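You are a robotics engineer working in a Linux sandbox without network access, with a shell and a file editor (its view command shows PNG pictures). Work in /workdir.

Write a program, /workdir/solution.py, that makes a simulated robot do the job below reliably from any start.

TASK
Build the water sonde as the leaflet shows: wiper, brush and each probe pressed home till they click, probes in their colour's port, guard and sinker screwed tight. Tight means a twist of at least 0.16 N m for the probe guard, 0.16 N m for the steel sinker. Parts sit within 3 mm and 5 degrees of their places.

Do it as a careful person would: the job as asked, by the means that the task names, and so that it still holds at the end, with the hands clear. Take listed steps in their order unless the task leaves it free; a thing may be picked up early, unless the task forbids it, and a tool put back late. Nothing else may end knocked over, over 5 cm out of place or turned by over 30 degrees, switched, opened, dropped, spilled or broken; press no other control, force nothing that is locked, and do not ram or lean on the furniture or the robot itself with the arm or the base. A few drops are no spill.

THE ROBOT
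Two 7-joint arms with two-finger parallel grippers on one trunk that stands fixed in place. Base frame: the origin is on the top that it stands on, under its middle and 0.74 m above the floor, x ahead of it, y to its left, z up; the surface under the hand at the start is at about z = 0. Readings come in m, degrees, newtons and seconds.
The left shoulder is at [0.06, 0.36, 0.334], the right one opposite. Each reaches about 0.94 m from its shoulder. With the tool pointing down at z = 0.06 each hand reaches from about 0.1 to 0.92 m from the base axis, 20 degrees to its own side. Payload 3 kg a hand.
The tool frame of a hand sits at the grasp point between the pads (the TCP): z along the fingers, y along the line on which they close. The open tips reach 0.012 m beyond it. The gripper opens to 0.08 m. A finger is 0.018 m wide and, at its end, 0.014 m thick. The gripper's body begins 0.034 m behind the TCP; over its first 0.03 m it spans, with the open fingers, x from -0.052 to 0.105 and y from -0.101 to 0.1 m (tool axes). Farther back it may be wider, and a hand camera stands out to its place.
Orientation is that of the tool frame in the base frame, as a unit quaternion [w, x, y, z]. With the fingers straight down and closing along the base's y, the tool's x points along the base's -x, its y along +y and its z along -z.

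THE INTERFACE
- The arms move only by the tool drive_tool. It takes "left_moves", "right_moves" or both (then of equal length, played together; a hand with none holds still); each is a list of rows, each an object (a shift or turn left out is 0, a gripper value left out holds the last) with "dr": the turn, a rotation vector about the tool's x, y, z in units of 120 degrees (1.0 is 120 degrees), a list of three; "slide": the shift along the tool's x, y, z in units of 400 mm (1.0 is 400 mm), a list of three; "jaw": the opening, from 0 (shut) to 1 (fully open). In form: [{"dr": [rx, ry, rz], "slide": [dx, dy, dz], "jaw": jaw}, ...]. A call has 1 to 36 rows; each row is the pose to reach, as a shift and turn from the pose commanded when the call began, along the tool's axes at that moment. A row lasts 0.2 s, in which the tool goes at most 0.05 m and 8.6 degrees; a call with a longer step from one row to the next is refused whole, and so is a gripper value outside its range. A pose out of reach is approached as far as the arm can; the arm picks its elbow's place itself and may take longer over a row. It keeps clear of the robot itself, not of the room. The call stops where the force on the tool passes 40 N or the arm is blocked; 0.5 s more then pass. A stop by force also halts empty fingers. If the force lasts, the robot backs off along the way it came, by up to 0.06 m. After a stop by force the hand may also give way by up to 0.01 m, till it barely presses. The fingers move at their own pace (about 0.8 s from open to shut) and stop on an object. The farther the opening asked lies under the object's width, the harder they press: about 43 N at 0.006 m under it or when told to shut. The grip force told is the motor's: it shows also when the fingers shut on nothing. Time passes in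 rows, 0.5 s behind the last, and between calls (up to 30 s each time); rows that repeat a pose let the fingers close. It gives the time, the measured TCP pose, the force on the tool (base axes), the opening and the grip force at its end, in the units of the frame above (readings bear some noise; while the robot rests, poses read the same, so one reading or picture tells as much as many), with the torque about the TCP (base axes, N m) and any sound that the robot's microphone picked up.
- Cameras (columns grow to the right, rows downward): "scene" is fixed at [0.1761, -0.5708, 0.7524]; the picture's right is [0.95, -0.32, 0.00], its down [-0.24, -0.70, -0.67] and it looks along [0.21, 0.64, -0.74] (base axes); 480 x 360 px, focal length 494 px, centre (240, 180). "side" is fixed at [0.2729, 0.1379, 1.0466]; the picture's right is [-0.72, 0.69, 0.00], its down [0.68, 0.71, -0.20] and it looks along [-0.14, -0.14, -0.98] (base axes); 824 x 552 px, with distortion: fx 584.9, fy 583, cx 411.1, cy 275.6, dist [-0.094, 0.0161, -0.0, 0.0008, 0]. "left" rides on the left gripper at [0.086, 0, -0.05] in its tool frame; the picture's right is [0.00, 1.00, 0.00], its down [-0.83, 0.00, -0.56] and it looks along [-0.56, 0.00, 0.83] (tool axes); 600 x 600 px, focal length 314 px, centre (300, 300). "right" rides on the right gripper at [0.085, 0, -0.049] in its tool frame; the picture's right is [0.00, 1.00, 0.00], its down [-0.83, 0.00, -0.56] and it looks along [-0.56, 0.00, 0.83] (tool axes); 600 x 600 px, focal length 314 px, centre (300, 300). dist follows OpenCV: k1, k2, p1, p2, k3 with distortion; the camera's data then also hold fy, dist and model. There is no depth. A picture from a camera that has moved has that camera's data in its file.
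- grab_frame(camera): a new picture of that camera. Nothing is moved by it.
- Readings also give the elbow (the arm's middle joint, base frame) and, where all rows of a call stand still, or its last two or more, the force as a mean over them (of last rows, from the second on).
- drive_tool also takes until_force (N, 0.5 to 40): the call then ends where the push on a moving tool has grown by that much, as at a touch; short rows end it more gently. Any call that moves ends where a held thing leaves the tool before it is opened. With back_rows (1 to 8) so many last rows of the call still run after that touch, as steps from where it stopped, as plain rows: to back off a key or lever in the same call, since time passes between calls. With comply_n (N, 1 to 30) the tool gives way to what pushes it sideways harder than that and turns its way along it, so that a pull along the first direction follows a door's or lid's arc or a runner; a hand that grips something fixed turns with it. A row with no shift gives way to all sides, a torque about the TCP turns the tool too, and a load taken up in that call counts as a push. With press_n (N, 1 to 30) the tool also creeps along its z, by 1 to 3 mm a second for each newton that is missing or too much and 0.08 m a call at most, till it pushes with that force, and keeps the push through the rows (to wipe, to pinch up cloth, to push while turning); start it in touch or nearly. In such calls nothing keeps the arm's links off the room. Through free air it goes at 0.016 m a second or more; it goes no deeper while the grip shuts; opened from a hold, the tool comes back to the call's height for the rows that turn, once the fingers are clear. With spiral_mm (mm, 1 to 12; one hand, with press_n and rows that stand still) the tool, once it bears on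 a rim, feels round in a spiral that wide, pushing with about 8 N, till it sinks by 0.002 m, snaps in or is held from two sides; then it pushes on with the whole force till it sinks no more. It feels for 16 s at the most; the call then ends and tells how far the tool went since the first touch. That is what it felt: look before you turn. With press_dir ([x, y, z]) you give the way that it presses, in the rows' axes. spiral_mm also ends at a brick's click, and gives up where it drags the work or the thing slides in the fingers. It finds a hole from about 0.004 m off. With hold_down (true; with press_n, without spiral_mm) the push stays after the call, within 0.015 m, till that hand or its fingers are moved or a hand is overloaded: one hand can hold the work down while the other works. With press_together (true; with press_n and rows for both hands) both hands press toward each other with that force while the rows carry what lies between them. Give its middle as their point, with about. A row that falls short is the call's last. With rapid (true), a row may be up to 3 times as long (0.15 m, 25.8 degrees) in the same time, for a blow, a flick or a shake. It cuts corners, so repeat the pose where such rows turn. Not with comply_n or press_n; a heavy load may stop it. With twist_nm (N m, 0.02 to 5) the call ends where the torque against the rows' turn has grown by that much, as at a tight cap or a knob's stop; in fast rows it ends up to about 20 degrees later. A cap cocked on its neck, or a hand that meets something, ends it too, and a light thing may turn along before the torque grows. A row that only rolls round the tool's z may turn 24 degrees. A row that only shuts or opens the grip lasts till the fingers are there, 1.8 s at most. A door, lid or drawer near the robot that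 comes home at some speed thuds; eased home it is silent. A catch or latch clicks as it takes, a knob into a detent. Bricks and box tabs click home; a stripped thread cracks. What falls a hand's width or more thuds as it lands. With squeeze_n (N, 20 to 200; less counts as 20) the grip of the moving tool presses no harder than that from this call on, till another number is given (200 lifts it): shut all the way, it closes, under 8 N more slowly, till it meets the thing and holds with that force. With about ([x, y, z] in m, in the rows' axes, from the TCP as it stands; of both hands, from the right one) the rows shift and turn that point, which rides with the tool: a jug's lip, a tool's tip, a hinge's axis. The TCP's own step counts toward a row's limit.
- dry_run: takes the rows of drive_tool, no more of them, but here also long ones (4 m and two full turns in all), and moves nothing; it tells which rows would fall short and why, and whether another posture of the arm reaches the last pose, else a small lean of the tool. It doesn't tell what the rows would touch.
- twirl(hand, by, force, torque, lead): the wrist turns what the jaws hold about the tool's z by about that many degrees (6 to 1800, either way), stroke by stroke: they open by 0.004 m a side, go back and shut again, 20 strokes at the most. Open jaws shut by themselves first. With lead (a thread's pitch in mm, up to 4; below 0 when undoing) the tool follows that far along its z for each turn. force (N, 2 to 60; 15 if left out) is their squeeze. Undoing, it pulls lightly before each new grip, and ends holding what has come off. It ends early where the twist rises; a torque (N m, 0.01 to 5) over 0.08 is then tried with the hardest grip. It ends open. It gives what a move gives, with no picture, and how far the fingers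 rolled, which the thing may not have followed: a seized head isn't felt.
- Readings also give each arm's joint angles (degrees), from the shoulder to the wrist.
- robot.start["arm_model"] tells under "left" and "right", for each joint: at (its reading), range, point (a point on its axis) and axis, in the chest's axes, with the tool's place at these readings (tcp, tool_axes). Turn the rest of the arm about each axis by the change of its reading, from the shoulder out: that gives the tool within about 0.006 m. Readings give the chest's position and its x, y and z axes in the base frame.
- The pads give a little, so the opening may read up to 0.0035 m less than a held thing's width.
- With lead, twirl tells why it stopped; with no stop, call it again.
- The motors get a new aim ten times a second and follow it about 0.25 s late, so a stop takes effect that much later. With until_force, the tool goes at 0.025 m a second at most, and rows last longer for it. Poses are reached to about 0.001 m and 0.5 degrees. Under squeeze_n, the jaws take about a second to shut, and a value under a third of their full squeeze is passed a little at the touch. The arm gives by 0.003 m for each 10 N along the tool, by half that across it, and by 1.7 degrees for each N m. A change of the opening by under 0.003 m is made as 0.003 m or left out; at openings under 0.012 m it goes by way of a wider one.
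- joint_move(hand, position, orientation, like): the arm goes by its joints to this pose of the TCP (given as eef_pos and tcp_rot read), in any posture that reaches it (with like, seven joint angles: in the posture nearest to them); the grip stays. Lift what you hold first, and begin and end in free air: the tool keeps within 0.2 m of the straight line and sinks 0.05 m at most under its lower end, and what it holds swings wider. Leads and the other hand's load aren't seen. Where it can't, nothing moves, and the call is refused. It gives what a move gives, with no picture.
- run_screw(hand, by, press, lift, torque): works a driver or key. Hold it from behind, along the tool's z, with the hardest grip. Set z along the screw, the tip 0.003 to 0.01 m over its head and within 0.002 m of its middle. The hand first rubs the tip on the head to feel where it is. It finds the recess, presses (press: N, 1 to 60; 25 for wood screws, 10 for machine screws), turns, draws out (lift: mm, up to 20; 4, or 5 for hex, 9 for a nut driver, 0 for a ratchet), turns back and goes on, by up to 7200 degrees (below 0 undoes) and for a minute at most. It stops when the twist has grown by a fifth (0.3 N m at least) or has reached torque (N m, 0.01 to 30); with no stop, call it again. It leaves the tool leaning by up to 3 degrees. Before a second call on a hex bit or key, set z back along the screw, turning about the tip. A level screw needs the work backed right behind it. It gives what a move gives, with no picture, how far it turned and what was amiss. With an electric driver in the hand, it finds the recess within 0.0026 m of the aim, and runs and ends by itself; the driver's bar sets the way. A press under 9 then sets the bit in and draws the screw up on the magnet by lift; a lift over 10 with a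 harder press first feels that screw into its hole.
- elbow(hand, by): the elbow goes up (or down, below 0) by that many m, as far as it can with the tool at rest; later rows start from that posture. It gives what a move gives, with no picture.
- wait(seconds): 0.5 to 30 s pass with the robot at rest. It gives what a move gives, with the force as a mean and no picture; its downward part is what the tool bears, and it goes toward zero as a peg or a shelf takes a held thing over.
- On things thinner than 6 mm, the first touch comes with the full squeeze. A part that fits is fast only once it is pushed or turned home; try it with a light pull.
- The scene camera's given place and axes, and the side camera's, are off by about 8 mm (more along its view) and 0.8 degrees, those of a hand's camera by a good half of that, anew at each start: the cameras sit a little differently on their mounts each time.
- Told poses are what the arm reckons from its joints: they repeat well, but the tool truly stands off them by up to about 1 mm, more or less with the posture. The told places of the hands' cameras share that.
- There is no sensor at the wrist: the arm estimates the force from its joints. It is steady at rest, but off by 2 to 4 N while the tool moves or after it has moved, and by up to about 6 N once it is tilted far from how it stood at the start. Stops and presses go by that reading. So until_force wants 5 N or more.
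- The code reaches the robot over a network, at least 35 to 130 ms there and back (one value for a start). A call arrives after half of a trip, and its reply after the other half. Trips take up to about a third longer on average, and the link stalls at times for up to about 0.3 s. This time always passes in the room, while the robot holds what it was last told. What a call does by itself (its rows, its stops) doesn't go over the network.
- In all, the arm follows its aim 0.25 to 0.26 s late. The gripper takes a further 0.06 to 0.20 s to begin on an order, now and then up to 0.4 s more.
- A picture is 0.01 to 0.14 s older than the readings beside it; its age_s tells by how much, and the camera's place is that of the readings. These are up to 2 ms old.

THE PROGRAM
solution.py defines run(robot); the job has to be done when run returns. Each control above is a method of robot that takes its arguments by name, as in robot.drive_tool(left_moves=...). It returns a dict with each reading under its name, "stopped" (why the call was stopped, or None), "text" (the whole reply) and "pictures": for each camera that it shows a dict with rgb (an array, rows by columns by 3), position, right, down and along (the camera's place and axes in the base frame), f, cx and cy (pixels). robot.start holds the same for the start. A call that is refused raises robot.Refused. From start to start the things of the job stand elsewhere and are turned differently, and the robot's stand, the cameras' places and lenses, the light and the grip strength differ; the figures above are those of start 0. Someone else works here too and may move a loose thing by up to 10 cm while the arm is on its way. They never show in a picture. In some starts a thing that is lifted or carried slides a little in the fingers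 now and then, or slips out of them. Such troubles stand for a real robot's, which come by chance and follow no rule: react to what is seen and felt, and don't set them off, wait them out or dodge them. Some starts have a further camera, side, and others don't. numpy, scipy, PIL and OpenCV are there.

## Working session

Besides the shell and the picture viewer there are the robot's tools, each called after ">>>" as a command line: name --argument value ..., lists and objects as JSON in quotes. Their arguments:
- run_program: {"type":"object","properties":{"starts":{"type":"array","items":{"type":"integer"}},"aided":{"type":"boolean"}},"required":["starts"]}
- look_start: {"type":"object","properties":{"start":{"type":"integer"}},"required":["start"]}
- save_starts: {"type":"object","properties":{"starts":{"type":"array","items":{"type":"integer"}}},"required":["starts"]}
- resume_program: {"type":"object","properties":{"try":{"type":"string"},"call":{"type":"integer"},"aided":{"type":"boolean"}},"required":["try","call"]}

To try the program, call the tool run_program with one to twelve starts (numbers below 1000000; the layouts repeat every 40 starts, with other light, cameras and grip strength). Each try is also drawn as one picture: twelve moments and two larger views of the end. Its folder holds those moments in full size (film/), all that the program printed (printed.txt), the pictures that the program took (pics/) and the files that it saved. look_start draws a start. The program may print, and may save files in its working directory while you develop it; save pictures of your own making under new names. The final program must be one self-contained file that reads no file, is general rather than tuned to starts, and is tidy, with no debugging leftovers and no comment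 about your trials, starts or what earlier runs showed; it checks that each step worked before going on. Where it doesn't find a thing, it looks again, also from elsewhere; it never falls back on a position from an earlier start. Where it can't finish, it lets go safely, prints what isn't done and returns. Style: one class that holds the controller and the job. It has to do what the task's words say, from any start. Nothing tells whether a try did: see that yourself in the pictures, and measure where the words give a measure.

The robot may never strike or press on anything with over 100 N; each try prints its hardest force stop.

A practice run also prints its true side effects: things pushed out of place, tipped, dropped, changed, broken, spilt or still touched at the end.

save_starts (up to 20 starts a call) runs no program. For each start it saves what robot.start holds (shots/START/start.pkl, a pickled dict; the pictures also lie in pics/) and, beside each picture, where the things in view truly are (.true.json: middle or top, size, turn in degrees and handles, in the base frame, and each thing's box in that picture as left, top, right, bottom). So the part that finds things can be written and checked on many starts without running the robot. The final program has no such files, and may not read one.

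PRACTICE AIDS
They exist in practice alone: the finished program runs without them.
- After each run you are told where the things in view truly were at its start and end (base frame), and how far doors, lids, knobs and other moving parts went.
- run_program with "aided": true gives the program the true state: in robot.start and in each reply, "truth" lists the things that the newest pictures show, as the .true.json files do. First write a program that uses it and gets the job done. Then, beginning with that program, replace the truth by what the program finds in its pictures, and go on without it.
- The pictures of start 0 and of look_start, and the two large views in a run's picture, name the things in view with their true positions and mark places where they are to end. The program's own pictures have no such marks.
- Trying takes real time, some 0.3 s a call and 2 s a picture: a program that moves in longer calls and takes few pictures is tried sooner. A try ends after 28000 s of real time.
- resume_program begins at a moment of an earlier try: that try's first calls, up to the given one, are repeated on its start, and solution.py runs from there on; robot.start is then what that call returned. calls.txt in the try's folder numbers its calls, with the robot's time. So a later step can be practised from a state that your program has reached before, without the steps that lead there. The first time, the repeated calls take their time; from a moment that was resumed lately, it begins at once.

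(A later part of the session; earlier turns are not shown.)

```bash
cd /workdir; sed -n 1,340p src/job.py
```

```text
    # ---------------------------------------------------------------- finding the things

    def look_from(self, tool):
        self.travel(tool, FULL_OPENING)
        return self.look()

    def look_over(self, point, aside, height=0.33):
        """A picture of a place from a little to its side, with a calibrated hand that gets there easily."""
        span = {hand: norm(point[:2] - SHOULDERS[hand][:2]) for hand in self.seats}
        self.use(min(span, key=lambda hand: abs(span[hand] - 0.4) - 0.25 * (hand == self.hand)))
        way = point[:2] - SHOULDERS[self.hand][:2]
        yaw = bearing(way)
        spot = place(shift(*SHOULDERS[self.hand][:2]) @ turn(Z, yaw), (np.clip(norm(way), 0.33, 0.62), aside, height))
        spot[X] = max(spot[X], 0.22)
        ahead = (point - spot)[:2] @ way / norm(way)
        return self.look_from(pointing(spot, yaw, np.clip(bearing((height, ahead)), -20, 20) - 10))

    def look_closely(self, name, point):
        """Pictures of a place from up to three sides, from near by and where little is in the way."""
        options, views, size = [], [], MODELS[name].pieces[-1].top
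        distances = np.array([0.12, 0.19, 0.26]) + size
        for hand, yaw, distance in itertools.product(self.seats, range(0, 360, 20), distances):
            tool = pointing(point, yaw) @ shift(*-place(self.mounts[hand], (0, 0, distance)))
            blocked = self.distance(np.linspace(point, place(tool, self.mounts[hand][:3, 3]), 20)[1:], (name,)) < 0.005
            cost = self.effort(hand, tool, FULL_OPENING, None) + 15 * distance + 4 * blocked.any()
            options.append(Record(cost=cost, hand=hand, yaw=yaw, tool=tool))
        while len(views) < 3 and options:
            best = min(options, key=lambda option: option.cost + 2 * (option.hand != self.hand))
            if best.cost > WORST:
                break
            options = [option for option in options if abs(wrap(option.yaw - best.yaw)) > 70]
            with suppress(RuntimeError):
                self.use(best.hand)
                views.append(self.look_from(best.tool))
        return views

    def find_rings(self, views):
        """The five port rings by colour, from the view that shows them best; None if none shows them."""
        step, best, rings = 0.0015, 0.3, None
        radii = step * np.hypot(*np.mgrid[-22:23, -22:23])
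        circle = np.uint8(np.abs(radii - PORT_CIRCLE) < 0.003)
        zones = [(radii > inner) & (radii < outer) for inner, outer in ((0.005, 0.008), (-1, 0.003), (0.01, 0.013))]
        ring = sum(weight * zone / zone.sum() for weight, zone in zip((0.5, -0.2, -0.3), zones))
        for view in views:
            points = self.grid(view.tool[:3, 3], 0.34, step, HEAD)
            pixels = self.project(view, points)
            layers = [cv2.filter2D(self.sample(self.cue(view, colour), pixels), -1, ring) for colour in COLOURS]
            evidence = np.min([cv2.dilate(layer, circle) for layer in layers], axis=0)
            if evidence.max() > best:
                best = evidence.max()
                near = norm(points - points[evidence == best][0], axis=2) < PORT_CIRCLE + 0.005
                rings = {colour: points[near][layer[near].argmax()] for colour, layer in zip(COLOURS, layers)}
        return rings

    def calibrate(self, rings):
        """Looks at the rings from all round, then solves for the camera's mount and the sonde's pose."""
        hand, centre = self.hand, np.mean(list(rings.values()), axis=0)
        angles = {colour: bearing(centre - ring) for colour, ring in rings.items()}
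        yaw = np.degrees(np.angle(np.exp(5j * np.radians(list(angles.values()))).sum())) / 5
        ports = {colour: turn(Z, 72 * round((angle - yaw) / 72)) @ shift(-PORT_CIRCLE)
                 for colour, angle in angles.items()}
        values, sightings = np.r_[np.zeros(6), centre[:2], np.radians(yaw)], []

        def adopt(values):
            self.corrections[hand] = motion(values[:6])
            self.things["sonde"] = motion([*values[6:8], 0, 0, 0, values[8]])
            return {colour: place(self.things["sonde"] @ port, (0, 0, HEAD)) for colour, port in ports.items()}

        def errors(values):
            rings = adopt(values)
            misses = [self.project(view, rings[colour]) - pixel for view, colour, pixel in sightings]
            return np.r_[np.ravel(misses), values[:3] / 0.012, values[3:6] / 0.025]

        for count, (roll, height, aside) in enumerate(2 * CALIBRATION, 1):
            rings, heading = adopt(values), bearing(centre - SHOULDERS[hand]) - roll * MIRROR[hand][6]
            view = self.look_from(pointing((*values[6:8], height), heading) @ shift(aside, aside))
            for colour, ring in rings.items():
                rating, pose = self.find(f"{colour} ring", [view], ring, 0.05)
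                if rating > 0.5:
                    sightings.append((view, colour, self.project(view, pose[:3, 3])))
            values = least_squares(errors, values, x_scale=0.001, loss="soft_l1").x
            if count >= len(CALIBRATION) and len(sightings) >= 20 and np.median(np.abs(errors(values))) < 1.5:
                self.seats[hand], self.ports = self.things["sonde"], ports
                return

    def find_leaflet(self, views):
        """Notes the leaflet's easel, which the arms must keep away from."""
        poses = [shift(x, y) @ self.things["sonde"] @ MODELS["leaflet"].rests[0]
                 for x in np.arange(0.08, 0.3, 0.04) for y in np.arange(-0.25, 0.26, 0.05)]
        pose = max(poses, key=lambda pose: self.rate("leaflet", pose, views))
        for _ in range(2):
            rating, pose = self.fit("leaflet", pose, views, 0.03)
        if rating > 0.2:
            self.things["leaflet"] = pose
            self.things["easel"] = pose @ inv(MODELS["leaflet"].rests[0]) @ shift(0.195)

    def find_rack(self, views, centre, radius):
        """Finds the probes that stand in the rack by their colours, and the wiper in the remaining cell."""
        names = [name for name in PARTS if name.endswith("probe") and name not in self.built + self.waiting]
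        rating, anchor = self.find(names[-1], views, centre, radius, PARTS[names[-1]].rests[:1])
        if rating < SEEN:
            return
        racks = [shift(*anchor[:2, 3]) @ turn(Z, yaw) @ shift(*-cell[:2])
                 for cell in RACK_CELLS[:3] for yaw in range(0, 360, 3)]
        sleeves = np.array([place(rack, RACK_CELLS) for rack in racks]).reshape(-1, 1, 3)
        sleeves = sleeves + np.linspace((0, 0, 0.03), (0, 0, 0.06), 5)
        evidence = np.stack([sum(self.sample(self.cue(view, PARTS[name].cue), self.project(view, sleeves)).sum(axis=1)
                                 for view in views).reshape(len(racks), -1) for name in names], axis=1)
        best = np.argmax([table[linear_sum_assignment(-table)].sum() for table in evidence])
        rack, cells = racks[best], list(linear_sum_assignment(-evidence[best])[1])
        found = {}
        for name, cell in zip(names, cells):
            rating, pose = self.fit(name, shift(*place(rack, RACK_CELLS[cell])), views, 0.004)
            if rating > 1.5 * SEEN:
                self.note(name, pose)
                found[cell] = complex(*pose[:2, 3])
        if len(found) > 2:
            seen, ideal = np.array(list(found.values())), RACK_CELLS[list(found)] @ (1, 1j, 0)
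            yaw = np.angle(np.vdot(ideal - ideal.mean(), seen - seen.mean()))
            middle = np.mean(seen - ideal * np.exp(1j * yaw))
            self.things["rack"] = motion([middle.real, middle.imag, 0, 0, 0, yaw])
        if len(found) == len(COLOURS) and "wiper" not in self.built:
            pose = shift(*place(self.things["rack"], np.delete(RACK_CELLS, cells, axis=0)[0]))
            if self.rate("wiper", pose, views) > SEEN:
                self.note("wiper", pose)

    def note(self, name, pose):
        self.things[name] = pose
        self.lost.discard(name)

    def recognise(self, name, views, centre, radius, least=SEEN):
        """Notes a part if the views show it within radius of the centre, lying in a way that is expected."""
        if name in RACKED:
            self.find_rack(views, centre, radius + 0.1)
            if name not in self.lost:
                least = self.rate(name, self.things[name], views) + 0.05
        rests = PARTS[name].rests[1:] if name in RACKED else self.rests[name]
        rating, pose = self.find(name, views, centre, radius, rests)
        if rating > least:
            self.note(name, pose)

    def survey(self):
        """Finds the sonde, calibrates each hand that reaches it, and finds everything round it."""
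        views, rings, hands = [], None, list(SHOULDERS)
        for ahead, hand in itertools.product((0.27, 0.36), SHOULDERS):
            if hand in hands and hand not in self.seats:
                self.use(hand)
                own = [self.look_from(pointing((ahead, y, 0.43), 0, -10)) for y in SURVEY[hand]]
                rings = self.find_rings(own) or rings
                if rings:
                    hands = [side for side in SHOULDERS if norm(rings["red"] - SHOULDERS[side]) < 0.73]
                if rings and hand in hands:
                    self.calibrate(rings)
                views += own if hand in self.seats else []
        if not self.seats:
            raise RuntimeError("the sonde is not found")
        self.things["sonde"] = np.array([*self.seats.values()][-1])
        centre = self.things["sonde"][:3, 3]
        self.lost = set(PARTS)
        self.find_leaflet(views)
        self.find_rack(views, centre, WORKSPACE)
        for name in DELIVERED:
            self.recognise(name, views, centre, WORKSPACE)

    def examine(self, name):
        """Looks from near by at a part that may have fallen, and takes it as lost if that does not bear it out."""
        views = self.look_closely(name, self.middle(name))
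        rating, pose = self.find_fallen(name, views, self.things[name]) if views else (0, None)
        self.lost.add(name)
        if rating > (2.5 if PARTS[name].cue in HUES else 1.5) * SEEN:
            self.note(name, pose)

    def locate(self, name):
        """Looks for a part where it was last, then in ever wider circles."""
        self.lost.add(name)
        sonde = self.things["sonde"][:3, 3]
        last = self.middle(name) if name in self.things else sonde
        places = [last, last] + [sonde + (x, y, 0) for x, y in ((0, -0.2), (0, 0.2), (-0.12, 0), (0.12, -0.3))]
        for count, point in enumerate(places):
            views = [self.look_over(point, aside, 0.43 if count else 0.33) for aside in (-0.09, 0.09)]
            fallen = len(self.rests[name]) > 1
            self.recognise(name, views, point, 0.3 if count else 0.13, SEEN if fallen else 2 * SEEN)
            if name not in self.lost and (fallen or name in RACKED and self.things[name][Z, Z] < 0.9):
                self.examine(name)
            if name not in self.lost:
                self.cage_grips = self.grips_on_cage(views) if name == "guard" else []
                for other in set(self.things) & set(PARTS) - {name, *self.built, *RACKED}:
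                    if norm(self.middle(other) - self.middle(name)) < 0.25:
                        self.recognise(other, views, self.middle(other), 0.12, 2 * SEEN)
                return
            self.rests[name] = PARTS[name].rests
        raise RuntimeError("it is not found")

    # ---------------------------------------------------------------- planning

    def home(self, name, hand):
        """The pose of a part once it is built in, as this hand reckons it."""
        port = self.ports.get(PARTS[name].cue, turn(Z, 90))
        return self.seats[hand] @ port @ shift(z=PARTS[name].home)

    def effort(self, hand, tool, gap, name, swung=()):
        """The cost of having the hand at this pose: its strain, failures there, and its nearness to other things,
        also of points that it swings about. The fingertips may skim what is under them. The lying guard rolls
        at a touch, so it gets a wider berth."""
        points = place(tool, np.vstack([PALM] + self.fingers(gap)))
        if points[:, Z].min() < SKIM / 2:
            return np.inf
        points[points[:, Z] < RACK_TOP + 0.005, Z] += 0.003
        room = self.distance(points, (name,), KEEP_OUT[hand]).min()
        if name != "guard" and "guard" in self.things and self.things["guard"][Z, Z] < 0.9:
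            cage = [(self.things["guard"], PARTS["guard"].pieces)]
            room = min(room, self.distance_to(cage, np.vstack([points, *swung])).min() - 0.005)
        if room < 0.001:
            return np.inf
        failures = sum(who == hand and max(np.divide(apart(tool, pose), (0.03, 40))) < 1 for who, pose in self.failures)
        brushes = sum(self.distance(corners, (name,)).min() < 0.002 for corners in swung)
        return self.posture(hand, tool)[0] + min(0.012 / room, 6) + 3 * failures + 5 * brushes

    def grips_on_cage(self, views):
        """Rough grips on the guard as it lies: on its bars, and on its rim if that faces up."""
        pose = self.things["guard"]
        if pose[Z, Z] > 0.9:
            return []
        return [grip(height, 0.0125, (angle, angle + 180), 3, 0.038 * turn(Z, angle)[:2, X], rough=True)
                for angle in range(self.cage_roll(pose, views), 360, 60)
                for height in (0.04, 0.072)] + RIM_GRIPS * int(pose[Z, Z] < -0.5)

    def lift(self, points):
        """How far the fingers must stay above a grip to skim the top, or the sonde's plate or the rack under them."""
        lowest = points[:, Z].min() - SKIM
        for level in (RACK_TOP, PLATE):
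            below = points[points[:, Z] < level + SKIM] * (1, 1, 0) + (0, 0, level)
            if 0 < level - lowest < 0.009 and self.distance(below, PARTS, ()).min() < 0.003:
                return level - lowest
        return np.clip(-lowest, 0, 0.009)

    def grasps(self, name, pose, goal, rough):
        """Ways to take a part from above and turn it to the goal's attitude, cheapest first,
        each with the tool's pose in the part's frame before the fingers shut (approach) and after (pose)."""
        model, found = PARTS[name], []
        may_skew = abs(pose[Z, X if name in RACKED else Z]) > 0.9
        holds = [hold for hold in model.grips + self.cage_grips * (name == "guard")
                 if (rough or not hold.rough) and (may_skew or not hold.skew)]
        for hold, tilt in itertools.product(holds, TILTS):
            fingers, in_cage = np.vstack(self.fingers(hold.opening)), name == "guard" and hold.rough
            outside = PALM if in_cage else np.vstack([PALM, fingers])
            pivot = shift(*place(pose, hold.point))
            swung = pivot @ turn(Z, hold.skew) @ inv(pivot) @ pose
            for spin in set(np.mod(hold.spins, 360)):
                tool = swung @ shift(*hold.point) @ turn(Z, spin) @ turn(Y, 180 - tilt)
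                askew = abs(tool[Z, Y])
                if slant(tool) < 57 and askew < 0.6:
                    tool = shift(z=self.lift(place(tool, fingers))) @ tool
                    approach, local = inv(pose) @ tool, inv(swung if abs(hold.skew) < 90 else pose) @ tool
                    final = slant(self.rolled(name, goal, local) @ local)
                    room = self.distance_to([(UPRIGHT, model.pieces)], place(approach, outside)).min()
                    if final < 100 and room > 0.001:
                        found.append(Record(approach=approach, pose=local, tilt=tilt, grip=hold,
                                            cost=hold.cost + final / 12 + 5 * askew))
        return sorted(found, key=lambda grasp: grasp.cost)

    @staticmethod
    def rolled(name, pose, grasp):
        """A part's pose rolled about its axis, as its symmetry allows, so that the tool points down the most."""
        poses = pose @ turn(Z, np.arange(0, 360, PARTS[name].symmetry or 5))
        return poses[(poses @ grasp)[:, Z, Z].argmin()]

    def best_goal(self, name, hand, grasp, goals):
        """The easiest of some (cost, pose) goals for this grasp, turned as the part's symmetry allows. Where the hand
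        would be too low, a part that is only set down may be let go a little early."""
        model, options, fingers = PARTS[name], [], np.vstack(self.fingers(grasp.grip.width + 0.008))
        for cost, goal in goals:
            spins = range(0, 360, 30 if len(goals) > 1 else model.symmetry or 9)
            poses = goal @ turn(Z, np.array(spins)) if goal[Z, Z] > 0.9 else [self.rolled(name, goal, grasp.pose)]
            for tool in np.array(poses) @ grasp.pose:
                if place(tool, np.vstack([PALM, fingers]))[:, Z].min() < SKIM:
                    tool = min(tool @ turn(Y, 12), tool @ turn(Y, -12), key=slant)
                    tool = shift(z=np.clip(SKIM - place(tool, np.vstack([PALM, fingers]))[:, Z].min(), 0, 0.01)) @ tool
                effort = self.effort(hand, tool, grasp.grip.width + 0.006, name)
                options.append((cost + effort, tool @ inv(grasp.pose)))
        return min(options, key=first)

    def plan(self, name, goals=None):
        """The easiest hand and grasp to take a part to one of the goals, or else home; None if all are bad."""
        pose, best, goal_costs = self.things[name], Record(cost=WORST + self.setbacks, grasp=None), {}
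        if not goals and pose[Z, Z] < 0.9 and name not in RACKED:
            return None
        corners = corners_of(PARTS[name].pieces)
        grasps = self.grasps(name, pose, goals[0][1] if goals else UPRIGHT, rough=bool(goals))
        for grasp, hand in itertools.product(grasps, self.seats):
            if not goals and name == "guard" and grasp.tilt:
                continue
            cost, kind = grasp.cost + 0.7 * (hand != self.hand), (hand, id(grasp.grip), grasp.tilt)
            if cost + goal_costs.get(kind, 0) < best.cost:
                swung = [place(pose @ grasp.approach @ inv(grasp.pose), corners)] if grasp.grip.skew else []
                cost += self.effort(hand, pose @ grasp.approach, grasp.grip.opening, name, swung)
                if cost < best.cost and kind not in goal_costs:
                    goal_costs[kind] = self.best_goal(name, hand, grasp, goals or [(0, self.home(name, hand))])[0]
                if cost + goal_costs.get(kind, 0) < best.cost:
                    best = Record(cost=cost + goal_costs[kind], hand=hand, grasp=grasp, goals=goals)
        return best if best.grasp else None

    def free_spots(self, name, hemmed):
        """Bare places on the top near the sonde that a hand reaches well, away from the rack and any hemmed-in part."""
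        sonde = self.things["sonde"][:3, 3]
        points = self.grid(sonde, 0.26, 0.02, 0.02)
        room = self.distance(points.reshape(-1, 3), (name,)).reshape(points.shape[:2])
        span = np.min([np.abs(norm(points[..., :2] - SHOULDERS[hand][:2], axis=2) - 0.44)
                       for hand in self.seats], axis=0)
        rack = self.things.get("rack", shift(y=1))[:3, 3] - sonde
        usable = (room > 0.065) & ((points - sonde) @ rack < 0.5 * rack @ rack) & (points[..., X] > 0.18)
        if hemmed:
            usable &= norm(points - self.middle(hemmed), axis=2) > 0.2
        merit = np.float32(usable * (1 + np.minimum(room, 0.15) - np.maximum(span, 0.1) - span / 10))
        return [shift(*spot[:2]) for spot in self.peaks(merit, points, 1, 4)]

    def plan_aside(self, name, hemmed=None):
        """A plan to stand a part on a free spot or, failing that, to lay it where it is then easy to take."""
        spots, (upright, side, *_) = self.free_spots(name, hemmed), PARTS[name].rests
        plan = spots and name not in RACKED and self.plan(name, [(0, spot @ upright) for spot in spots])
        if plan and plan.cost < EASY + 3:
            return plan
        grasps = self.grasps(name, side, upright, rough=name == "brush")[:16]
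        goals = [(min(grasp.cost + self.effort(hand, pose @ grasp.approach, grasp.grip.opening, name)
                      for grasp in grasps for hand in self.seats), pose)
                 for pose in (spot @ turn(Z, yaw) @ side for spot in spots for yaw in range(0, 360, 45))]
        goals = [(cost - min(map(first, goals)), pose) for cost, pose in goals if cost < WORST]
        laid = goals and self.plan(name, goals)
        return laid if laid and not (plan and plan.cost < laid.cost + 4) else plan

    # ---------------------------------------------------------------- handling the parts

    def pick(self, name, plan):
        """Looks at the part from above, takes it and lifts it. Until that has worked, the grasp counts as failed.
        From the first touch until it is set down, the part may come to lie in any way."""
        grasp, pose, hover = plan.grasp, self.things[name], HOVER * (3 if name == "guard" else 1)
        self.use(plan.hand)
        self.failures.append((self.hand, pose @ grasp.approach))
        self.lost.add(name)
```

```bash
cd /workdir; sed -n 341,680p src/job.py
```

```text
        for _ in range(3):
            self.travel(shift(z=hover) @ pose @ grasp.approach, grasp.grip.opening, hover)
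            rating, seen = self.fit(name, pose, [self.look()], 0.005)
            error, pose = apart(pose @ grasp.approach, seen @ grasp.approach)[0], seen
            if rating < SEEN or error > 0.015:
                if len(self.failures) > 1:
                    self.rests[name] = PARTS[name].rests
                raise RuntimeError("it is not where it was")
            if error < 0.003:
                break
        self.things[name], self.rests[name] = pose, PARTS[name].rests
        if hover > HOVER:
            self.follow([shift(z=HOVER) @ pose @ grasp.approach])
        met = any(self.reach(shift(z=height) @ pose @ grasp.approach, 8) for height in (0.03, 0))
        if met and apart(self.tool(), pose @ grasp.approach)[0] > 0.004:
            raise RuntimeError("the hand met something on its way down")
        self.set_jaws(0)
        if not self.holds(grasp.grip):
            raise RuntimeError("the fingers missed it")
        self.failures.pop()
        offset = inv(self.tool()) @ self.things.pop(name) @ grasp.approach @ inv(grasp.pose)
        offset = shift(y=-place(offset, grasp.grip.point)[Y]) @ offset
        self.held = Record(name=name, pose=inv(offset), grip=grasp.grip, origin=pose, goals=plan.goals)
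        self.follow([shift(z=0.02) @ self.tool()], [shift(z=HOVER) @ self.tool()])

    def load(self):
        """The pose of the held part."""
        return self.tool() @ inv(self.held.pose)

    def let_go(self):
        """Opens the fingers a little round the held part and notes where it is."""
        self.note(self.held.name, self.load())
        width, self.held = self.held.grip.width, None
        self.set_jaws(width + 0.008)

    def check_hold(self):
        """Looks at the held part, and takes note if it has clearly slid in the fingers."""
        name, tool, views = self.held.name, self.tool(), [self.look()]
        freedoms = [1, 2, 5] if PARTS[name].symmetry else [1, 2]
        rating, pose = self.fit(name, self.load(), views, 0.003, tool, freedoms, 1000)
        if rating > max(SEEN, self.rate(name, self.load(), views) + 0.05):
            self.held.pose = inv(pose) @ tool

    def put_down(self):
        """Sets the held part down at one of its goals, or else where it was taken, and draws the hand off it.
        Each spot is tried once."""
        name, goals = self.held.name, self.held.goals or []
        cost, goal = self.best_goal(name, self.hand, self.held, [*goals, (WORST, self.held.origin)])
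        if not np.isfinite(cost):
            raise RuntimeError("there is no place to put it down")
        spot = self.middle(name, goal)
        self.held.goals = [other for other in goals if norm(self.middle(name, other[1]) - spot) > 0.03]
        self.travel(shift(z=HOVER) @ goal @ self.held.pose, depth=HOVER)
        for _ in range(3):
            if self.load()[Z, 3] > goal[Z, 3] + 0.006:
                self.lower(self.tool()[Z, 3], 6)
        self.press(2, 3)
        self.let_go()
        self.lost.add(name)
        self.rests[name] = [min(PARTS[name].rests, key=lambda rest: abs(rest[Z, Z] - goal[Z, Z]))]
        back = self.tool() @ shift(z=-0.045)
        self.follow([back], [shift(z=HOVER) @ back])

    def make_room(self, name):
        """Moves the nearest loose part away from one that no hand gets at."""
        self.lost.add(name)
        spans = {other: norm(self.middle(other) - self.middle(name)) for other in DELIVERED
                 if other in self.things and other not in (name, *self.built)}
        for other in sorted(spans, key=spans.get):
            if spans[other] < 0.19:
                self.locate(other)
                plan = self.plan_aside(other, name)
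                if plan:
                    self.pick(other, plan)
                    return self.put_down()
        raise RuntimeError("there is no way to take it")

    def fetch(self, name):
        """Takes a part so that it can be built in, first standing it up or moving it to a better place."""
        for moves in range(6):
            for other in DELIVERED:
                if other in self.lost and other != name:
                    with suppress(RuntimeError):
                        self.locate(other)
            if name in self.lost or name not in RACKED:
                self.locate(name)
            plan = self.plan(name)
            in_rack = name in RACKED and self.things[name][Z, Z] > 0.9
            aside = None if plan and (in_rack or plan.cost < EASY + 4 * moves) else self.plan_aside(name)
            if plan and not (aside and aside.cost + 3 < plan.cost):
                return self.pick(name, plan)
            if aside:
                self.pick(name, aside)
                self.put_down()
            else:
                self.make_room(name)
        raise RuntimeError("it does not come to lie well")

    def height_over_home(self):
        return self.load()[Z, 3] - PARTS[self.held.name].home

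    def offer(self):
        """Carries the held part over its seat and lowers it until it touches."""
        name = self.held.name
        cost, goal = self.best_goal(name, self.hand, self.held, [(0, self.home(name, self.hand))])
        if cost > WORST + self.setbacks:
            raise RuntimeError("its seat cannot be reached with this grasp")
        top = max([HEAD] + [PARTS[other].home + PARTS[other].pieces[-1].top for other in self.built]) - goal[Z, 3]
        self.travel(shift(z=top + 0.025) @ goal @ self.held.pose, depth=top + 0.025)
        if name not in RACKED:
            self.check_hold()
        self.clicked = False
        if self.held.origin[Z, Z] < 0.9:
            self.refused.append(self.held.origin[:3, Z])
        for height in sorted({top + 0.008, PARTS[name].entry + 0.008, -0.004}, reverse=True):
            if self.height_over_home() > height + 0.004 and self.reach(shift(z=height) @ goal @ self.held.pose):
                return

    def push_harder(self):
        """Takes the sideways load off a part that is pressed in its seat, and pushes on in small steps."""
        for _ in range(6):
            force = self.read("force")
            if self.clicked or self.drive([self.change_to(shift(*0.00015 * force[:2], -0.001) @ self.tool())]):
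                return

    def sinks_in(self):
        """Whether the offered part is in its seat, or goes in under a light push."""
        rim = PARTS[self.held.name].entry - 0.003
        if self.height_over_home() > rim:
            self.press(12, 4)
        return self.height_over_home() < rim or self.clicked

    def check_rod(self):
        """Looks how a held rod has slid or turned between the pads; its height must be known."""
        name, view, pose = self.held.name, self.look(), self.load()
        upright = shift(*pose[:3, 3]) @ turn(Z, bearing(view.tool[:2, Y]) - 90)
        (low, low_shift), (high, high_shift) = self.rod_ends(name, view, upright)
        if low_shift is not None:
            if high_shift is None:
                high, high_shift = self.held.grip.point[Z], 0
            lean = turn(Y, bearing((high - low, high_shift - low_shift)))
            self.held.pose = inv(upright @ shift(low_shift, 0, low) @ lean @ shift(z=-low)) @ view.tool

    def tap(self, tool):
        """Lifts the held part, moves it over to this pose and lowers it until it touches."""
        self.rise(tool[Z, 3] + 0.003)
        self.follow([tool])
        self.lower(0.025)

    def feel_for_seat(self):
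        """Learns how a part sits in the fingers, from a touch on its seat's rim and from a look at it.
        Then taps round until it sinks in."""
        name, entry, touched = self.held.name, PARTS[self.held.name].entry, self.tool()
        self.tap(shift(z=0.012) @ touched @ shift(y=0.0025))
        rim = self.height_over_home() + max(touched[Z, 3] - self.tool()[Z, 3], 0)
        self.held.pose = inv(shift(z=entry - rim) @ self.load()) @ self.tool()
        if name in RACKED:
            self.rise(self.tool()[Z, 3] + 0.08)
            self.check_rod()
        foot = self.home(name, self.hand)[:3, 3] + (0, 0, entry)
        aim = shift(*foot) @ turn(Z, bearing(self.tool()[:2, Y]) - 90)
        start = shift(*foot) @ turn(Z, bearing(self.load()[:2, X])) @ self.held.pose
        for along, across in TAPS:
            self.tap(aim @ shift(along, across, 0.005) @ inv(aim) @ start)
            if self.sinks_in():
                return
        raise RuntimeError("it did not find its seat")

    def click_home(self):
        """Presses the offered part into its seat until it clicks."""
        for attempt in range(2):
            if attempt or not self.sinks_in():
                self.feel_for_seat()
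            self.press(30, 8)
            self.push_harder()
            self.press(2, 6)
            if self.clicked and self.height_over_home() < 0.008:
                return
        raise RuntimeError("it did not click home")

    def straighten(self, name, grasp):
        """Takes up the play of the wiper's shaft, so that the brush sits square over the sonde's middle."""
        for _ in range(4):
            rating, seen = self.fit(name, self.things[name], [self.look()], 0.004)
            goal = self.home(name, self.hand)
            goal = min(goal, goal @ turn(Z, 180), key=lambda pose: apart(pose, seen)[1])
            self.things[name] = seen
            if rating < SEEN or max(np.divide(apart(seen, goal), (0.001, 2))) < 1:
                return
            self.set_jaws(grasp.grip.opening)
            if not any(self.reach(shift(z=height) @ seen @ grasp.pose) for height in (0.02, 0.001)):
                self.set_jaws(0)
                self.reach(shift(z=0.001) @ goal @ grasp.pose)
                self.set_jaws(grasp.grip.opening)
            self.rise(self.tool()[Z, 3] + HOVER)

    def start_thread(self):
        """Feels for the thread until the offered part holds on to it under a light pull."""
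        for attempt in range(4):
            if attempt:
                self.lower(self.height_over_home() + 0.002)
                self.press(10, 4, spiral_mm=4)
            self.press(2, 3)
            if self.lower(-0.006, 8):
                return self.press(2, 4)
        raise RuntimeError("it did not find its thread")

    def wind_back(self, opening):
        self.set_jaws(opening)
        self.roll((STROKE[self.hand][0] - self.read("joint angles")[6]) * MIRROR[self.hand][6])

    def take_for_stroke(self, name, turned):
        """Winds the open hand back and grips the part on its thread. Returns the roll that is left."""
        model, hold = PARTS[name], PARTS[name].grips[0]
        self.wind_back(hold.opening)
        point = place(self.home(name, self.hand), hold.point + (0, 0, model.lead * max(THREAD_TURNS - turned / 360, 0)))
        self.follow([pointing(point, bearing(self.tool()[:2, Y]) - 90)])
        self.set_jaws(0)
        if not self.holds(hold):
            self.lost.add(name)
            raise RuntimeError("it is not on its thread")
        return abs(STROKE[self.hand][1] - self.read("joint angles")[6])

    def twist(self):
        """Turns on by the proof angle in small steps, and returns the mean of the twists read on the way."""
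        readings = []
        for _ in range(10):
            self.roll(PROOF_ANGLE / 10)
            readings.append(self.read("wrist_torque")[Z])
        return np.mean(readings)

    def screw_tight(self, name):
        """Turns the part down its thread until the twist, over what the open hand reads, is above the one asked for.
        The pads slip before the thread can come to harm."""
        model, hold = PARTS[name], PARTS[name].grips[0]
        point = place(self.home(name, self.hand), hold.point + (0, 0, THREAD_TURNS * model.lead))
        if self.tool()[Z, Z] > -0.999 or norm(self.tool()[:3, 3] - point) > 0.01:
            self.rise(self.tool()[Z, 3] + HOVER)
            self.travel(pointing(point + (0, 0, HOVER), bearing(point - SHOULDERS[self.hand])), FULL_OPENING, HOVER)
            self.lower(HOVER, 8)
        self.wind_back(hold.opening)
        idle, turned, left = self.twist(), 0.0, 0.0
        for _ in range(20):
            if left < PROOF_ANGLE:
                left = self.take_for_stroke(name, turned)
            free = min(left, 360 * THREAD_TURNS - turned)
            went, stopped = self.roll(free, model.lead) if free > 10 else (0, True)
            if stopped and left - went >= PROOF_ANGLE:
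                went += PROOF_ANGLE
                if self.twist() - idle > 1.4 * TIGHT:
                    return self.set_jaws(hold.opening)
            turned, left = turned + went, left - went
        raise RuntimeError("it does not get tight")

    def recover(self):
        """Frees the hand after a trouble and lifts it clear."""
        if self.held and not self.holds(self.held.grip):
            name = self.held.name
            self.let_go()
            self.lost.add(name)
        elif not self.held and self.read("grasp_force") > 5:
            self.set_jaws(self.read("finger_gap") + 0.012)
        self.rise(min(self.tool()[Z, 3] + 0.1, HIGH))
        if self.held:
            self.put_down()

    def must_wait(self, name):
        """Whether this is a probe that has fallen. The order of the probes is free, so those that still stand
        in its way go first."""
        if name not in RACKED[1:-1] or RACKED[-1] in self.built or name not in self.lost:
            return False
        self.locate(name)
        return self.things[name][Z, Z] < 0.9

    def build_in(self, name):
        """One step of the leaflet, begun again from where things are if something goes wrong."""
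        seated, trouble, self.failures, self.refused = False, None, [], []
        for attempt in range(ATTEMPTS):
            self.setbacks = attempt
            if self.bumps > 2:
                break
            try:
                if trouble:
                    self.recover()
                    if self.must_wait(name):
                        return self.waiting.append(name)
                if not seated or name in self.lost:
                    self.fetch(name)
                    self.offer()
                    self.start_thread() if PARTS[name].lead else self.click_home()
                    seated = self.held
                    self.let_go()
                if PARTS[name].lead:
                    self.screw_tight(name)
                self.things[name] = shift(z=PARTS[name].home - self.things[name][Z, 3]) @ self.things[name]
                self.rise(self.tool()[Z, 3] + HOVER)
                if PARTS[name].symmetry:
                    self.straighten(name, seated)
                return self.built.append(name)
            except self.troubles as error:
                trouble = f"{name}: {error}"
                print("Trouble with the", trouble)
        raise RuntimeError(trouble)

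    def withdraw(self):
        """Sets down what is still held, on a free spot or else straight below, and takes the hand away."""
        with suppress(*self.troubles):
            if self.held:
                self.recover()
        with suppress(*self.troubles):
            if self.held:
                for _ in range(4):
                    self.lower(0.14, 6)
                self.let_go()
        with suppress(*self.troubles):
            self.rise(HIGH)

    def work(self):
        try:
            self.survey()
            for name in PARTS:
                self.build_in(name)
                while self.waiting and name == RACKED[-1]:
                    self.lost.add(self.waiting[-1])
                    self.build_in(self.waiting.pop())
            print("The sonde is built.")
        except self.troubles as error:
            print(f"Stopped ({error}). Not built in:", ", ".join(name for name in PARTS if name not in self.built))
        self.withdraw()


def run(robot):
    SondeBuilder(robot).work()
```

```bash
cd /workdir; cat dev/lg.sh; W=190 dev/lg.sh 054_start323 sinker | cut -c1-200 | head -120
```

```text
#!/bin/bash
# lg.sh run from [to]
sed -n "/===== $2/,/===== ${3:-zzz}/p" /workdir/runs/$1*/log.txt | sed "s/stopped in row/STOP row/; s/(the readings.*//; s/; the commanded.*//; s/(left hand)://; s/(right hand)://; s/the force on the tool changed.*/touch/; s/the torque grew.*/twist/; s/'//g; s/until_force/uf/" | cut -c1-${W:-190}
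===== sinker after call 378
  #379 t680.3 l 5  p[0.2901 -0.0005 0.4502] F[2 0 -1] Tz0.15 g0.0473 q[82 -26 -20 126 -9 79 -180]
  #380 t685.3 l JM  p[0.4131 0.6775 0.4675] F[1 1 0] Tz0.29 g0.0473 q[32 -37 -56 115 -30 86 -2]
  #381 t686.1 r 1  p[0.4132 -0.6775 0.4497] F[-2 -0 -2] Tz0.04 g0.0793 q[32 -38 -57 118 -31 84 -2]
  #382 t688.5 r JM  p[0.4437 -0.3419 0.4502] F[1 -0 -1] Tz0.17 g0.0793 q[8 -25 -3 125 -3 90 -11]
  #384 t690.5 r 6  p[0.4445 -0.3416 0.3298] F[-2 -0 -0] Tz0.12 g0.0793 q[8 -23 -4 141 -4 71 -11]
  #387 t693.0 r 8  p[0.3938 -0.1695 0.3304] F[-0 -2 0] Tz-0.17 g0.0793 q[17 -23 10 140 6 72 8]
find sinker [385, 388] r0.64 err[-1.3 0.3 0.0] yaw 0.0 true -75.0 tilt 0
note sinker [ 0.4167 -0.2557  0.    ] err[-1.3 0.3 0.0] yaw 0.0 true -75.0 tilt 0
plan sinker 0 right tilt -12 w 0.042 skew 0 cost 2.9 5.5s
  #390 t702.3 r 10  p[0.4171 -0.2548 0.0660] F[-0 -1 -0] Tz0.12 g0.0582 q[12 10 5 153 -14 28 -16]
hover sinker #391 r0.40 d [ 0.7 -0.8  0. ] err[-0.6 -0.5 0.0] yaw 0.0 true -75.0 tilt 0
  #392 t704.4 r 6 {uf: 8} p[0.4178 -0.2565 0.0463] F[-1 -3 -0] Tz0.16 g0.0582 q[12 14 4 152 -16 25 -14]
  #393 t706.6 r 8 {uf: 8} p[0.4172 -0.2568 0.0157] F[0 0 0] Tz-0.07 g0.0582 q[13 20 2 151 -19 20 -11]
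  #394 t708.1 r 1  p[0.4172 -0.2567 0.0157] F[0 -0 -1] Tz-0.07 g0.0413 q[14 20 2 151 -19 20 -11]
  #395 t709.3 r 2  p[0.4176 -0.2569 0.0653] F[1 -1 -2] Tz-0.32 g0.0244 q[11 10 5 153 -14 27 -15] STOP row 2  the held thing left the tool
RECOVER
note sinker [ 0.4178 -0.2567  0.0496] err[-1.2 -0.7 49.6] yaw -0.0 true -77.0 tilt 0
  #396 t710.7 r 1  p[0.4175 -0.2569 0.0653] F[1 -1 -2] Tz-0.32 g0.0502 q[11 10 5 153 -14 27 -15]
  #397 t711.9 r 3  p[0.4171 -0.2565 0.1655] F[-1 0 0] Tz-0.11 g0.0502 q[11 -8 7 154 -6 44 -22]
  #399 t714.7 r 8  p[0.4435 -0.3433 0.3302] F[1 -1 -1] Tz-0.21 g0.0801 q[3 -22 0 141 -2 72 -12]
  #402 t717.3 r 8  p[0.3932 -0.1702 0.3294] F[-2 -1 1] Tz0.00 g0.0801 q[14 -23 14 141 8 72 7]
find sinker [400, 403] r0.65 err[-1.8 0.5 0.0] yaw 0.0 true -77.0 tilt 0
note sinker [ 0.4172 -0.2555  0.    ] err[-1.8 0.5 0.0] yaw 0.0 true -77.0 tilt 0
  #405 t724.0 r 10  p[0.4235 -0.2536 0.0787] F[-0 0 0] Tz0.01 g0.0801 q[7 7 9 160 -5 14 -0]
  #408 t727.7 r 14  p[0.4171 -0.2488 0.0781] F[-0 -0 0] Tz-0.05 g0.0801 q[-5 7 20 160 -9 14 -76]
  #411 t733.1 r 22  p[0.4195 -0.2610 0.0773] F[-1 -0 -1] Tz-0.18 g0.0801 q[16 6 -1 160 0 14 68]
  #412 t734.4 r 3  p[0.4202 -0.2620 0.0783] F[-1 1 -1] Tz-0.22 g0.0801 q[18 6 -2 160 0 14 75]
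find sinker [406, 409, 413] r0.46 err[-1.0 0.4 0.0] yaw 0.0 true -77.0 tilt 0
find sinker [406, 409, 413] r0.13 err[-7.9 1.2 9.8] yaw 16.0 true -77.0 tilt 0
find sinker [406, 409, 413] r0.25 err[1.3 -0.3 0.0] yaw 0.0 true -77.0 tilt 0
hover sinker #406 r0.46 d [ 0.8 -0.1  0. ] err[-1.0 0.4 0.0] yaw 0.0 true -77.0 tilt 0
held sinker #406 r0.47 d [-0.1 -0.1 -0.2] err[-1.0 0.3 -0.2] yaw -0.0 true -77.0 tilt 0
held sinker #406 r0.17 d [ 0.7 -1.4 -9.5] err[-7.2 -0.6 0.2] yaw 14.1 true -77.0 tilt 0
held sinker #406 r0.27 d [ 0.1  0.2 -0.8] err[1.0 -0.4 -0.8] yaw -145.6 true -77.0 tilt 0
held sinker #406 r0.47 d [-0.  -0.1 -0.2] err[-1.0 0.3 -0.2] yaw -0.0 true -77.0 tilt 0
held sinker #406 r0.47 d [-0.  0. -0.] err[-1.0 0.3 -0.2] yaw -0.0 true -77.0 tilt 0
held sinker #406 r0.42 d [0.  0.  0.1] err[-0.9 0.4 -2.4] yaw -65.9 true -77.0 tilt 0
note sinker [ 0.418  -0.2556  0.    ] err[-1.0 0.4 0.0] yaw 0.0 true -77.0 tilt 0
plan sinker 0 right tilt 0 w 0.042 skew 0 cost 2.9 5.3s
  #414 t746.2 r 9  p[0.4192 -0.2630 0.4500] F[1 -0 -1] Tz-0.21 g0.0801 q[17 -34 -1 134 -1 80 75]
  #415 t749.5 r JM  p[0.4180 -0.2558 0.4505] F[-0 -1 1] Tz0.08 g0.0801 q[9 -34 5 134 3 80 -32]
  #417 t753.5 r 14  p[0.4197 -0.2573 0.0653] F[-1 -2 0] Tz0.10 g0.058 q[-6 10 18 160 -16 12 -18]
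hover sinker #418 r0.31 d [ 0.1 -0.4  0. ] err[-1.0 -0.0 0.0] yaw 0.0 true -77.0 tilt 0
  #419 t755.3 r 5 {uf: 8} p[0.4171 -0.2554 0.0460] F[-1 0 1] Tz0.08 g0.058 q[-2 14 13 159 -22 8 -12]
  #420 t757.5 r 8 {uf: 8} p[0.4189 -0.2560 0.0163] F[0 -1 -1] Tz0.21 g0.058 q[5 20 5 156 -27 4 -8]
  #421 t759.3 r 1  p[0.4189 -0.2560 0.0162] F[-0 -1 -0] Tz0.19 g0.0411 q[4 20 6 156 -27 4 -9]
  #422 t760.5 r 2  p[0.4181 -0.2561 0.0660] F[0 -0 1] Tz-0.15 g0.0086 q[-8 10 20 160 -16 12 -18] STOP row 2  the held thing left the tool
RECOVER
note sinker [ 0.4177 -0.2565  0.0498] err[7.7 -14.6 39.8] yaw -0.0 true -150.0 tilt 93
  #423 t761.9 r 1  p[0.4183 -0.2563 0.0662] F[-0 -1 1] Tz-0.17 g0.0497 q[-8 10 20 160 -16 12 -18]
  #424 t763.1 r 3  p[0.4174 -0.2562 0.1664] F[1 -1 0] Tz-0.09 g0.0497 q[-9 -13 28 161 12 32 -37]
  #426 t765.7 r 8  p[0.4435 -0.3433 0.3297] F[-0 -1 2] Tz0.05 g0.0798 q[-19 -24 21 141 6 72 -19]
  #429 t768.2 r 8  p[0.3927 -0.1697 0.3299] F[1 -1 0] Tz0.20 g0.0798 q[-9 -28 34 140 16 74 -1]
find sinker [427, 430] r0.34 err[-0.9 0.3 -0.2] yaw 128.0 true -143.0 tilt 90
note sinker [ 0.4168 -0.2503  0.0208] err[-0.9 0.3 -0.2] yaw 128.0 true -143.0 tilt 90
  #432 t774.7 r 10  p[0.4166 -0.2377 0.0874] F[-0 1 1] Tz0.04 g0.0798 q[-14 5 30 160 -10 15 -14]
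  #435 t778.4 r 14  p[0.4150 -0.2464 0.0882] F[1 -0 0] Tz0.02 g0.0798 q[-4 4 20 161 -6 16 62]
  #438 t783.8 r 22  p[0.4071 -0.2355 0.0873] F[-1 -1 -2] Tz0.02 g0.0798 q[-25 5 41 161 -12 15 -84]
  #439 t785.0 r 3  p[0.4071 -0.2358 0.0882] F[-1 1 0] Tz-0.06 g0.0798 q[-26 5 43 161 -11 15 -93]
find sinker [433, 436, 440] r0.17 err[-6.4 7.2 -10.0] yaw 0.0 true -143.0 tilt 90
find sinker [433, 436, 440] r0.37 err[-0.4 0.3 -0.2] yaw 127.3 true -143.0 tilt 90
find sinker [433, 436, 440] r0.17 err[-4.9 7.2 -10.0] yaw 0.0 true -143.0 tilt 90
hover sinker #433 r0.37 d [ 0.2 -0.4  0. ] err[-0.5 0.1 -0.2] yaw 126.8 true -143.0 tilt 90
held sinker #433 r0.18 d [ 0.5 -0.1 -0.4] err[-6.1 7.1 -10.4] yaw 0.0 true -143.0 tilt 90
held sinker #433 r0.38 d [-0.2 -0.1  0.3] err[-0.6 0.2 0.1] yaw 126.9 true -143.0 tilt 90
held sinker #433 r0.21 d [-1.  -0.2 -1.4] err[-5.7 6.5 -11.4] yaw -62.6 true -143.0 tilt 90
held sinker #433 r0.38 d [-0.1  0.1 -0.1] err[-0.6 0.2 -0.2] yaw 126.9 true -143.0 tilt 90
held sinker #433 r0.38 d [-0.   0.  -0.1] err[-0.6 0.2 0.0] yaw 127.0 true -143.0 tilt 90
held sinker #433 r0.35 d [ 0.1 -0.2 -0.2] err[0.5 -1.3 -0.0] yaw -52.8 true -143.0 tilt 90
note sinker [ 0.4173 -0.2505  0.0208] err[-0.4 0.3 -0.2] yaw 127.3 true -143.0 tilt 90
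plan sinker 0 None 0.0s
plan sinker 3 right tilt -67 w 0.042 skew 0 cost 8.8 2.2s
  #441 t793.8 r 9  p[0.4065 -0.2337 0.4498] F[1 -1 -2] Tz-0.03 g0.0798 q[-18 -40 28 134 18 83 -118]
  #442 t799.5 r JM  p[0.4076 -0.2374 0.4502] F[1 -1 -1] Tz0.02 g0.0798 q[57 -30 -19 129 -32 96 93]
  #444 t803.3 r 13  p[0.4057 -0.2379 0.0768] F[2 -0 1] Tz-0.05 g0.0577 q[54 10 -28 153 -38 34 111]
hover sinker #445 r0.57 d [ 0.1 -1.1  0. ] err[-0.2 -0.8 -0.2] yaw 126.6 true -143.0 tilt 90
  #446 t805.1 r 5 {uf: 8} p[0.4087 -0.2386 0.0571] F[-1 0 -2] Tz0.14 g0.0577 q[57 15 -30 152 -36 31 112]
  #447 t807.4 r 8 {uf: 8} p[0.4075 -0.2387 0.0269] F[-1 -0 1] Tz0.07 g0.0577 q[56 21 -29 151 -36 26 113]
  #448 t808.5 r 1  p[0.4076 -0.2386 0.0270] F[-1 -1 1] Tz-0.02 g0.0413 q[56 21 -29 151 -36 26 113]
  #449 t809.6 r 2  p[0.4075 -0.2393 0.0768] F[0 0 -4] Tz-0.14 g0.0413 q[58 10 -31 153 -37 34 111]
  #450 t812.1 r 9  p[0.4069 -0.2375 0.4504] F[1 -0 -4] Tz-0.15 g0.0413 q[59 -30 -20 129 -32 97 94]
  #451 t814.5 r JM  p[0.2528 -0.1483 0.4498] F[-1 -2 -5] Tz-0.01 g0.0413 q[20 -26 2 132 34 118 40]
  #453 t818.5 r 14  p[0.1975 -0.1809 0.0667] F[0 -1 -2] Tz0.16 g0.0413 q[21 12 7 160 39 60 8]
  #454 t821.9 r 17 {uf: 6} p[0.1982 -0.1809 0.0207] F[1 -3 -4] Tz-0.04 g0.0413 q[21 23 8 156 41 54 4] STOP row 14  touch
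  #455 t823.2 r 3 {press_n: 2} p[0.1973 -0.1806 0.0188] F[2 -2 -3] Tz0.05 g0.0413 q[21 23 8 156 41 53 4]
note sinker [ 0.195  -0.18    0.0016] err[0.8 -0.4 -0.6] yaw 149.7 true -52.0 tilt 1
  #456 t824.7 r 1  p[0.1974 -0.1806 0.0188] F[2 -1 -1] Tz0.10 g0.0502 q[21 23 8 156 41 53 4]
  #457 t826.3 r 5  p[0.2322 -0.1905 0.0946] F[-0 -1 -2] Tz-0.26 g0.0502 q[19 9 4 156 33 66 11]
  #459 t830.1 r 13  p[0.3283 -0.1478 0.3303] F[1 -1 -1] Tz-0.13 g0.0801 q[28 -19 13 136 -3 89 -14]
  #462 t832.5 r 7  p[0.2202 -0.0403 0.3303] F[-0 -2 -2] Tz0.13 g0.0801 q[36 -15 24 132 8 92 2]
find sinker [460, 463] r0.64 err[-0.7 0.8 0.0] yaw 0.0 true -52.0 tilt 0
note sinker [ 0.1913 -0.1782  0.    ] err[-0.7 0.8 0.0] yaw 0.0 true -52.0 tilt 0
plan sinker 0 left tilt 0 w 0.042 skew 0 cost 2.9 3.8s
  #464 t838.2 r 3  p[0.2201 -0.0404 0.4502] F[2 1 -2] Tz-0.13 g0.0801 q[35 -18 22 116 8 110 1]
  #465 t841.4 r JM  p[0.4131 -0.6781 0.4675] F[1 0 0] Tz-0.14 g0.0801 q[32 -38 -56 115 -31 86 -2]
  #466 t842.2 l 1  p[0.4136 0.6772 0.4501] F[2 1 1] Tz0.11 g0.0473 q[31 -37 -57 118 -31 84 -2]
  #467 t845.1 l JM  p[0.2492 -0.1070 0.4497] F[2 0 -1] Tz0.18 g0.0473 q[62 -10 6 113 1 78 -83]
  #469 t848.7 l 13  p[0.1930 -0.1787 0.0661] F[1 1 0] Tz0.12 g0.0582 q[66 28 10 126 -10 27 -67]
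hover sinker #470 r0.33 d [ 0.9 -0.5  0. ] err[0.2 0.2 0.0] yaw 0.0 true -52.0 tilt 0
  #471 t850.7 l 6 {uf: 8} p[0.1923 -0.1789 0.0459] F[3 1 0] Tz0.22 g0.0582 q[66 31 9 125 -11 26 -66]
  #472 t852.9 l 8 {uf: 8} p[0.1926 -0.1786 0.0163] F[3 0 0] Tz0.25 g0.0582 q[67 35 8 124 -12 22 -65]
  #473 t854.7 l 1  p[0.1926 -0.1784 0.0162] F[2 0 1] Tz0.24 g0.0411 q[67 35 8 124 -12 22 -65]
  #474 t856.0 l 2  p[0.1922 -0.1789 0.0666] F[1 -0 0] Tz0.18 g0.0312 q[65 28 10 126 -10 27 -66] STOP row 2  the held thing left the tool
RECOVER
note sinker [ 0.1917 -0.1791  0.0504] err[-1.3 -1.2 50.4] yaw -0.0 true -44.0 tilt 0
  #475 t857.2 l 1  p[0.1921 -0.1789 0.0665] F[1 -0 0] Tz0.17 g0.0497 q[65 28 10 126 -10 27 -66]
  #476 t858.4 l 3  p[0.1919 -0.1786 0.1672] F[1 0 -0] Tz0.27 g0.0497 q[62 15 15 126 -6 39 -70]
  #478 t862.2 l 14  p[0.2201 -0.2004 0.3298] F[2 1 1] Tz0.34 g0.0796 q[67 16 8 96 -3 83 -1]
  #481 t864.2 l 5  p[0.2799 -0.1579 0.3297] F[2 1 -1] Tz0.24 g0.0796 q[62 9 6 106 -2 75 -8]
find sinker [479, 482] r0.72 err[0.3 -0.1 0.0] yaw 0.0 true -44.0 tilt 0
note sinker [ 0.1933 -0.1781  0.    ] err[0.3 -0.1 0.0] yaw 0.0 true -44.0 tilt 0
  #484 t872.4 l 15  p[0.1872 -0.1807 0.0784] F[2 2 0] Tz0.13 g0.0796 q[61 27 15 126 -13 29 -74]
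  #487 t877.8 l 22  p[0.1988 -0.1783 0.0782] F[2 1 0] Tz0.26 g0.0796 q[92 27 -15 125 14 29 59]
  #488 t879.1 l 3  p[0.1988 -0.1783 0.0782] F[1 0 0] Tz0.22 g0.0796 q[93 27 -16 125 14 30 65]
  #491 t884.4 l 22  p[0.1934 -0.1662 0.0614] F[3 1 -0] Tz0.37 g0.0796 q[62 28 13 126 -12 31 -71]
  #492 t888.9 l 19  p[0.1941 -0.1727 0.0785] F[2 0 -1] Tz0.20 g0.0796 q[36 32 38 125 -36 34 -180]
find sinker [485, 489, 493] r0.44 err[0.5 0.1 0.0] yaw 0.0 true -44.0 tilt 0
find sinker [485, 489, 493] r0.16 err[-0.4 1.6 9.8] yaw 20.4 true -44.0 tilt 0
find sinker [485, 489, 493] r0.31 err[-2.1 0.1 0.0] yaw 0.0 true -44.0 tilt 0
```

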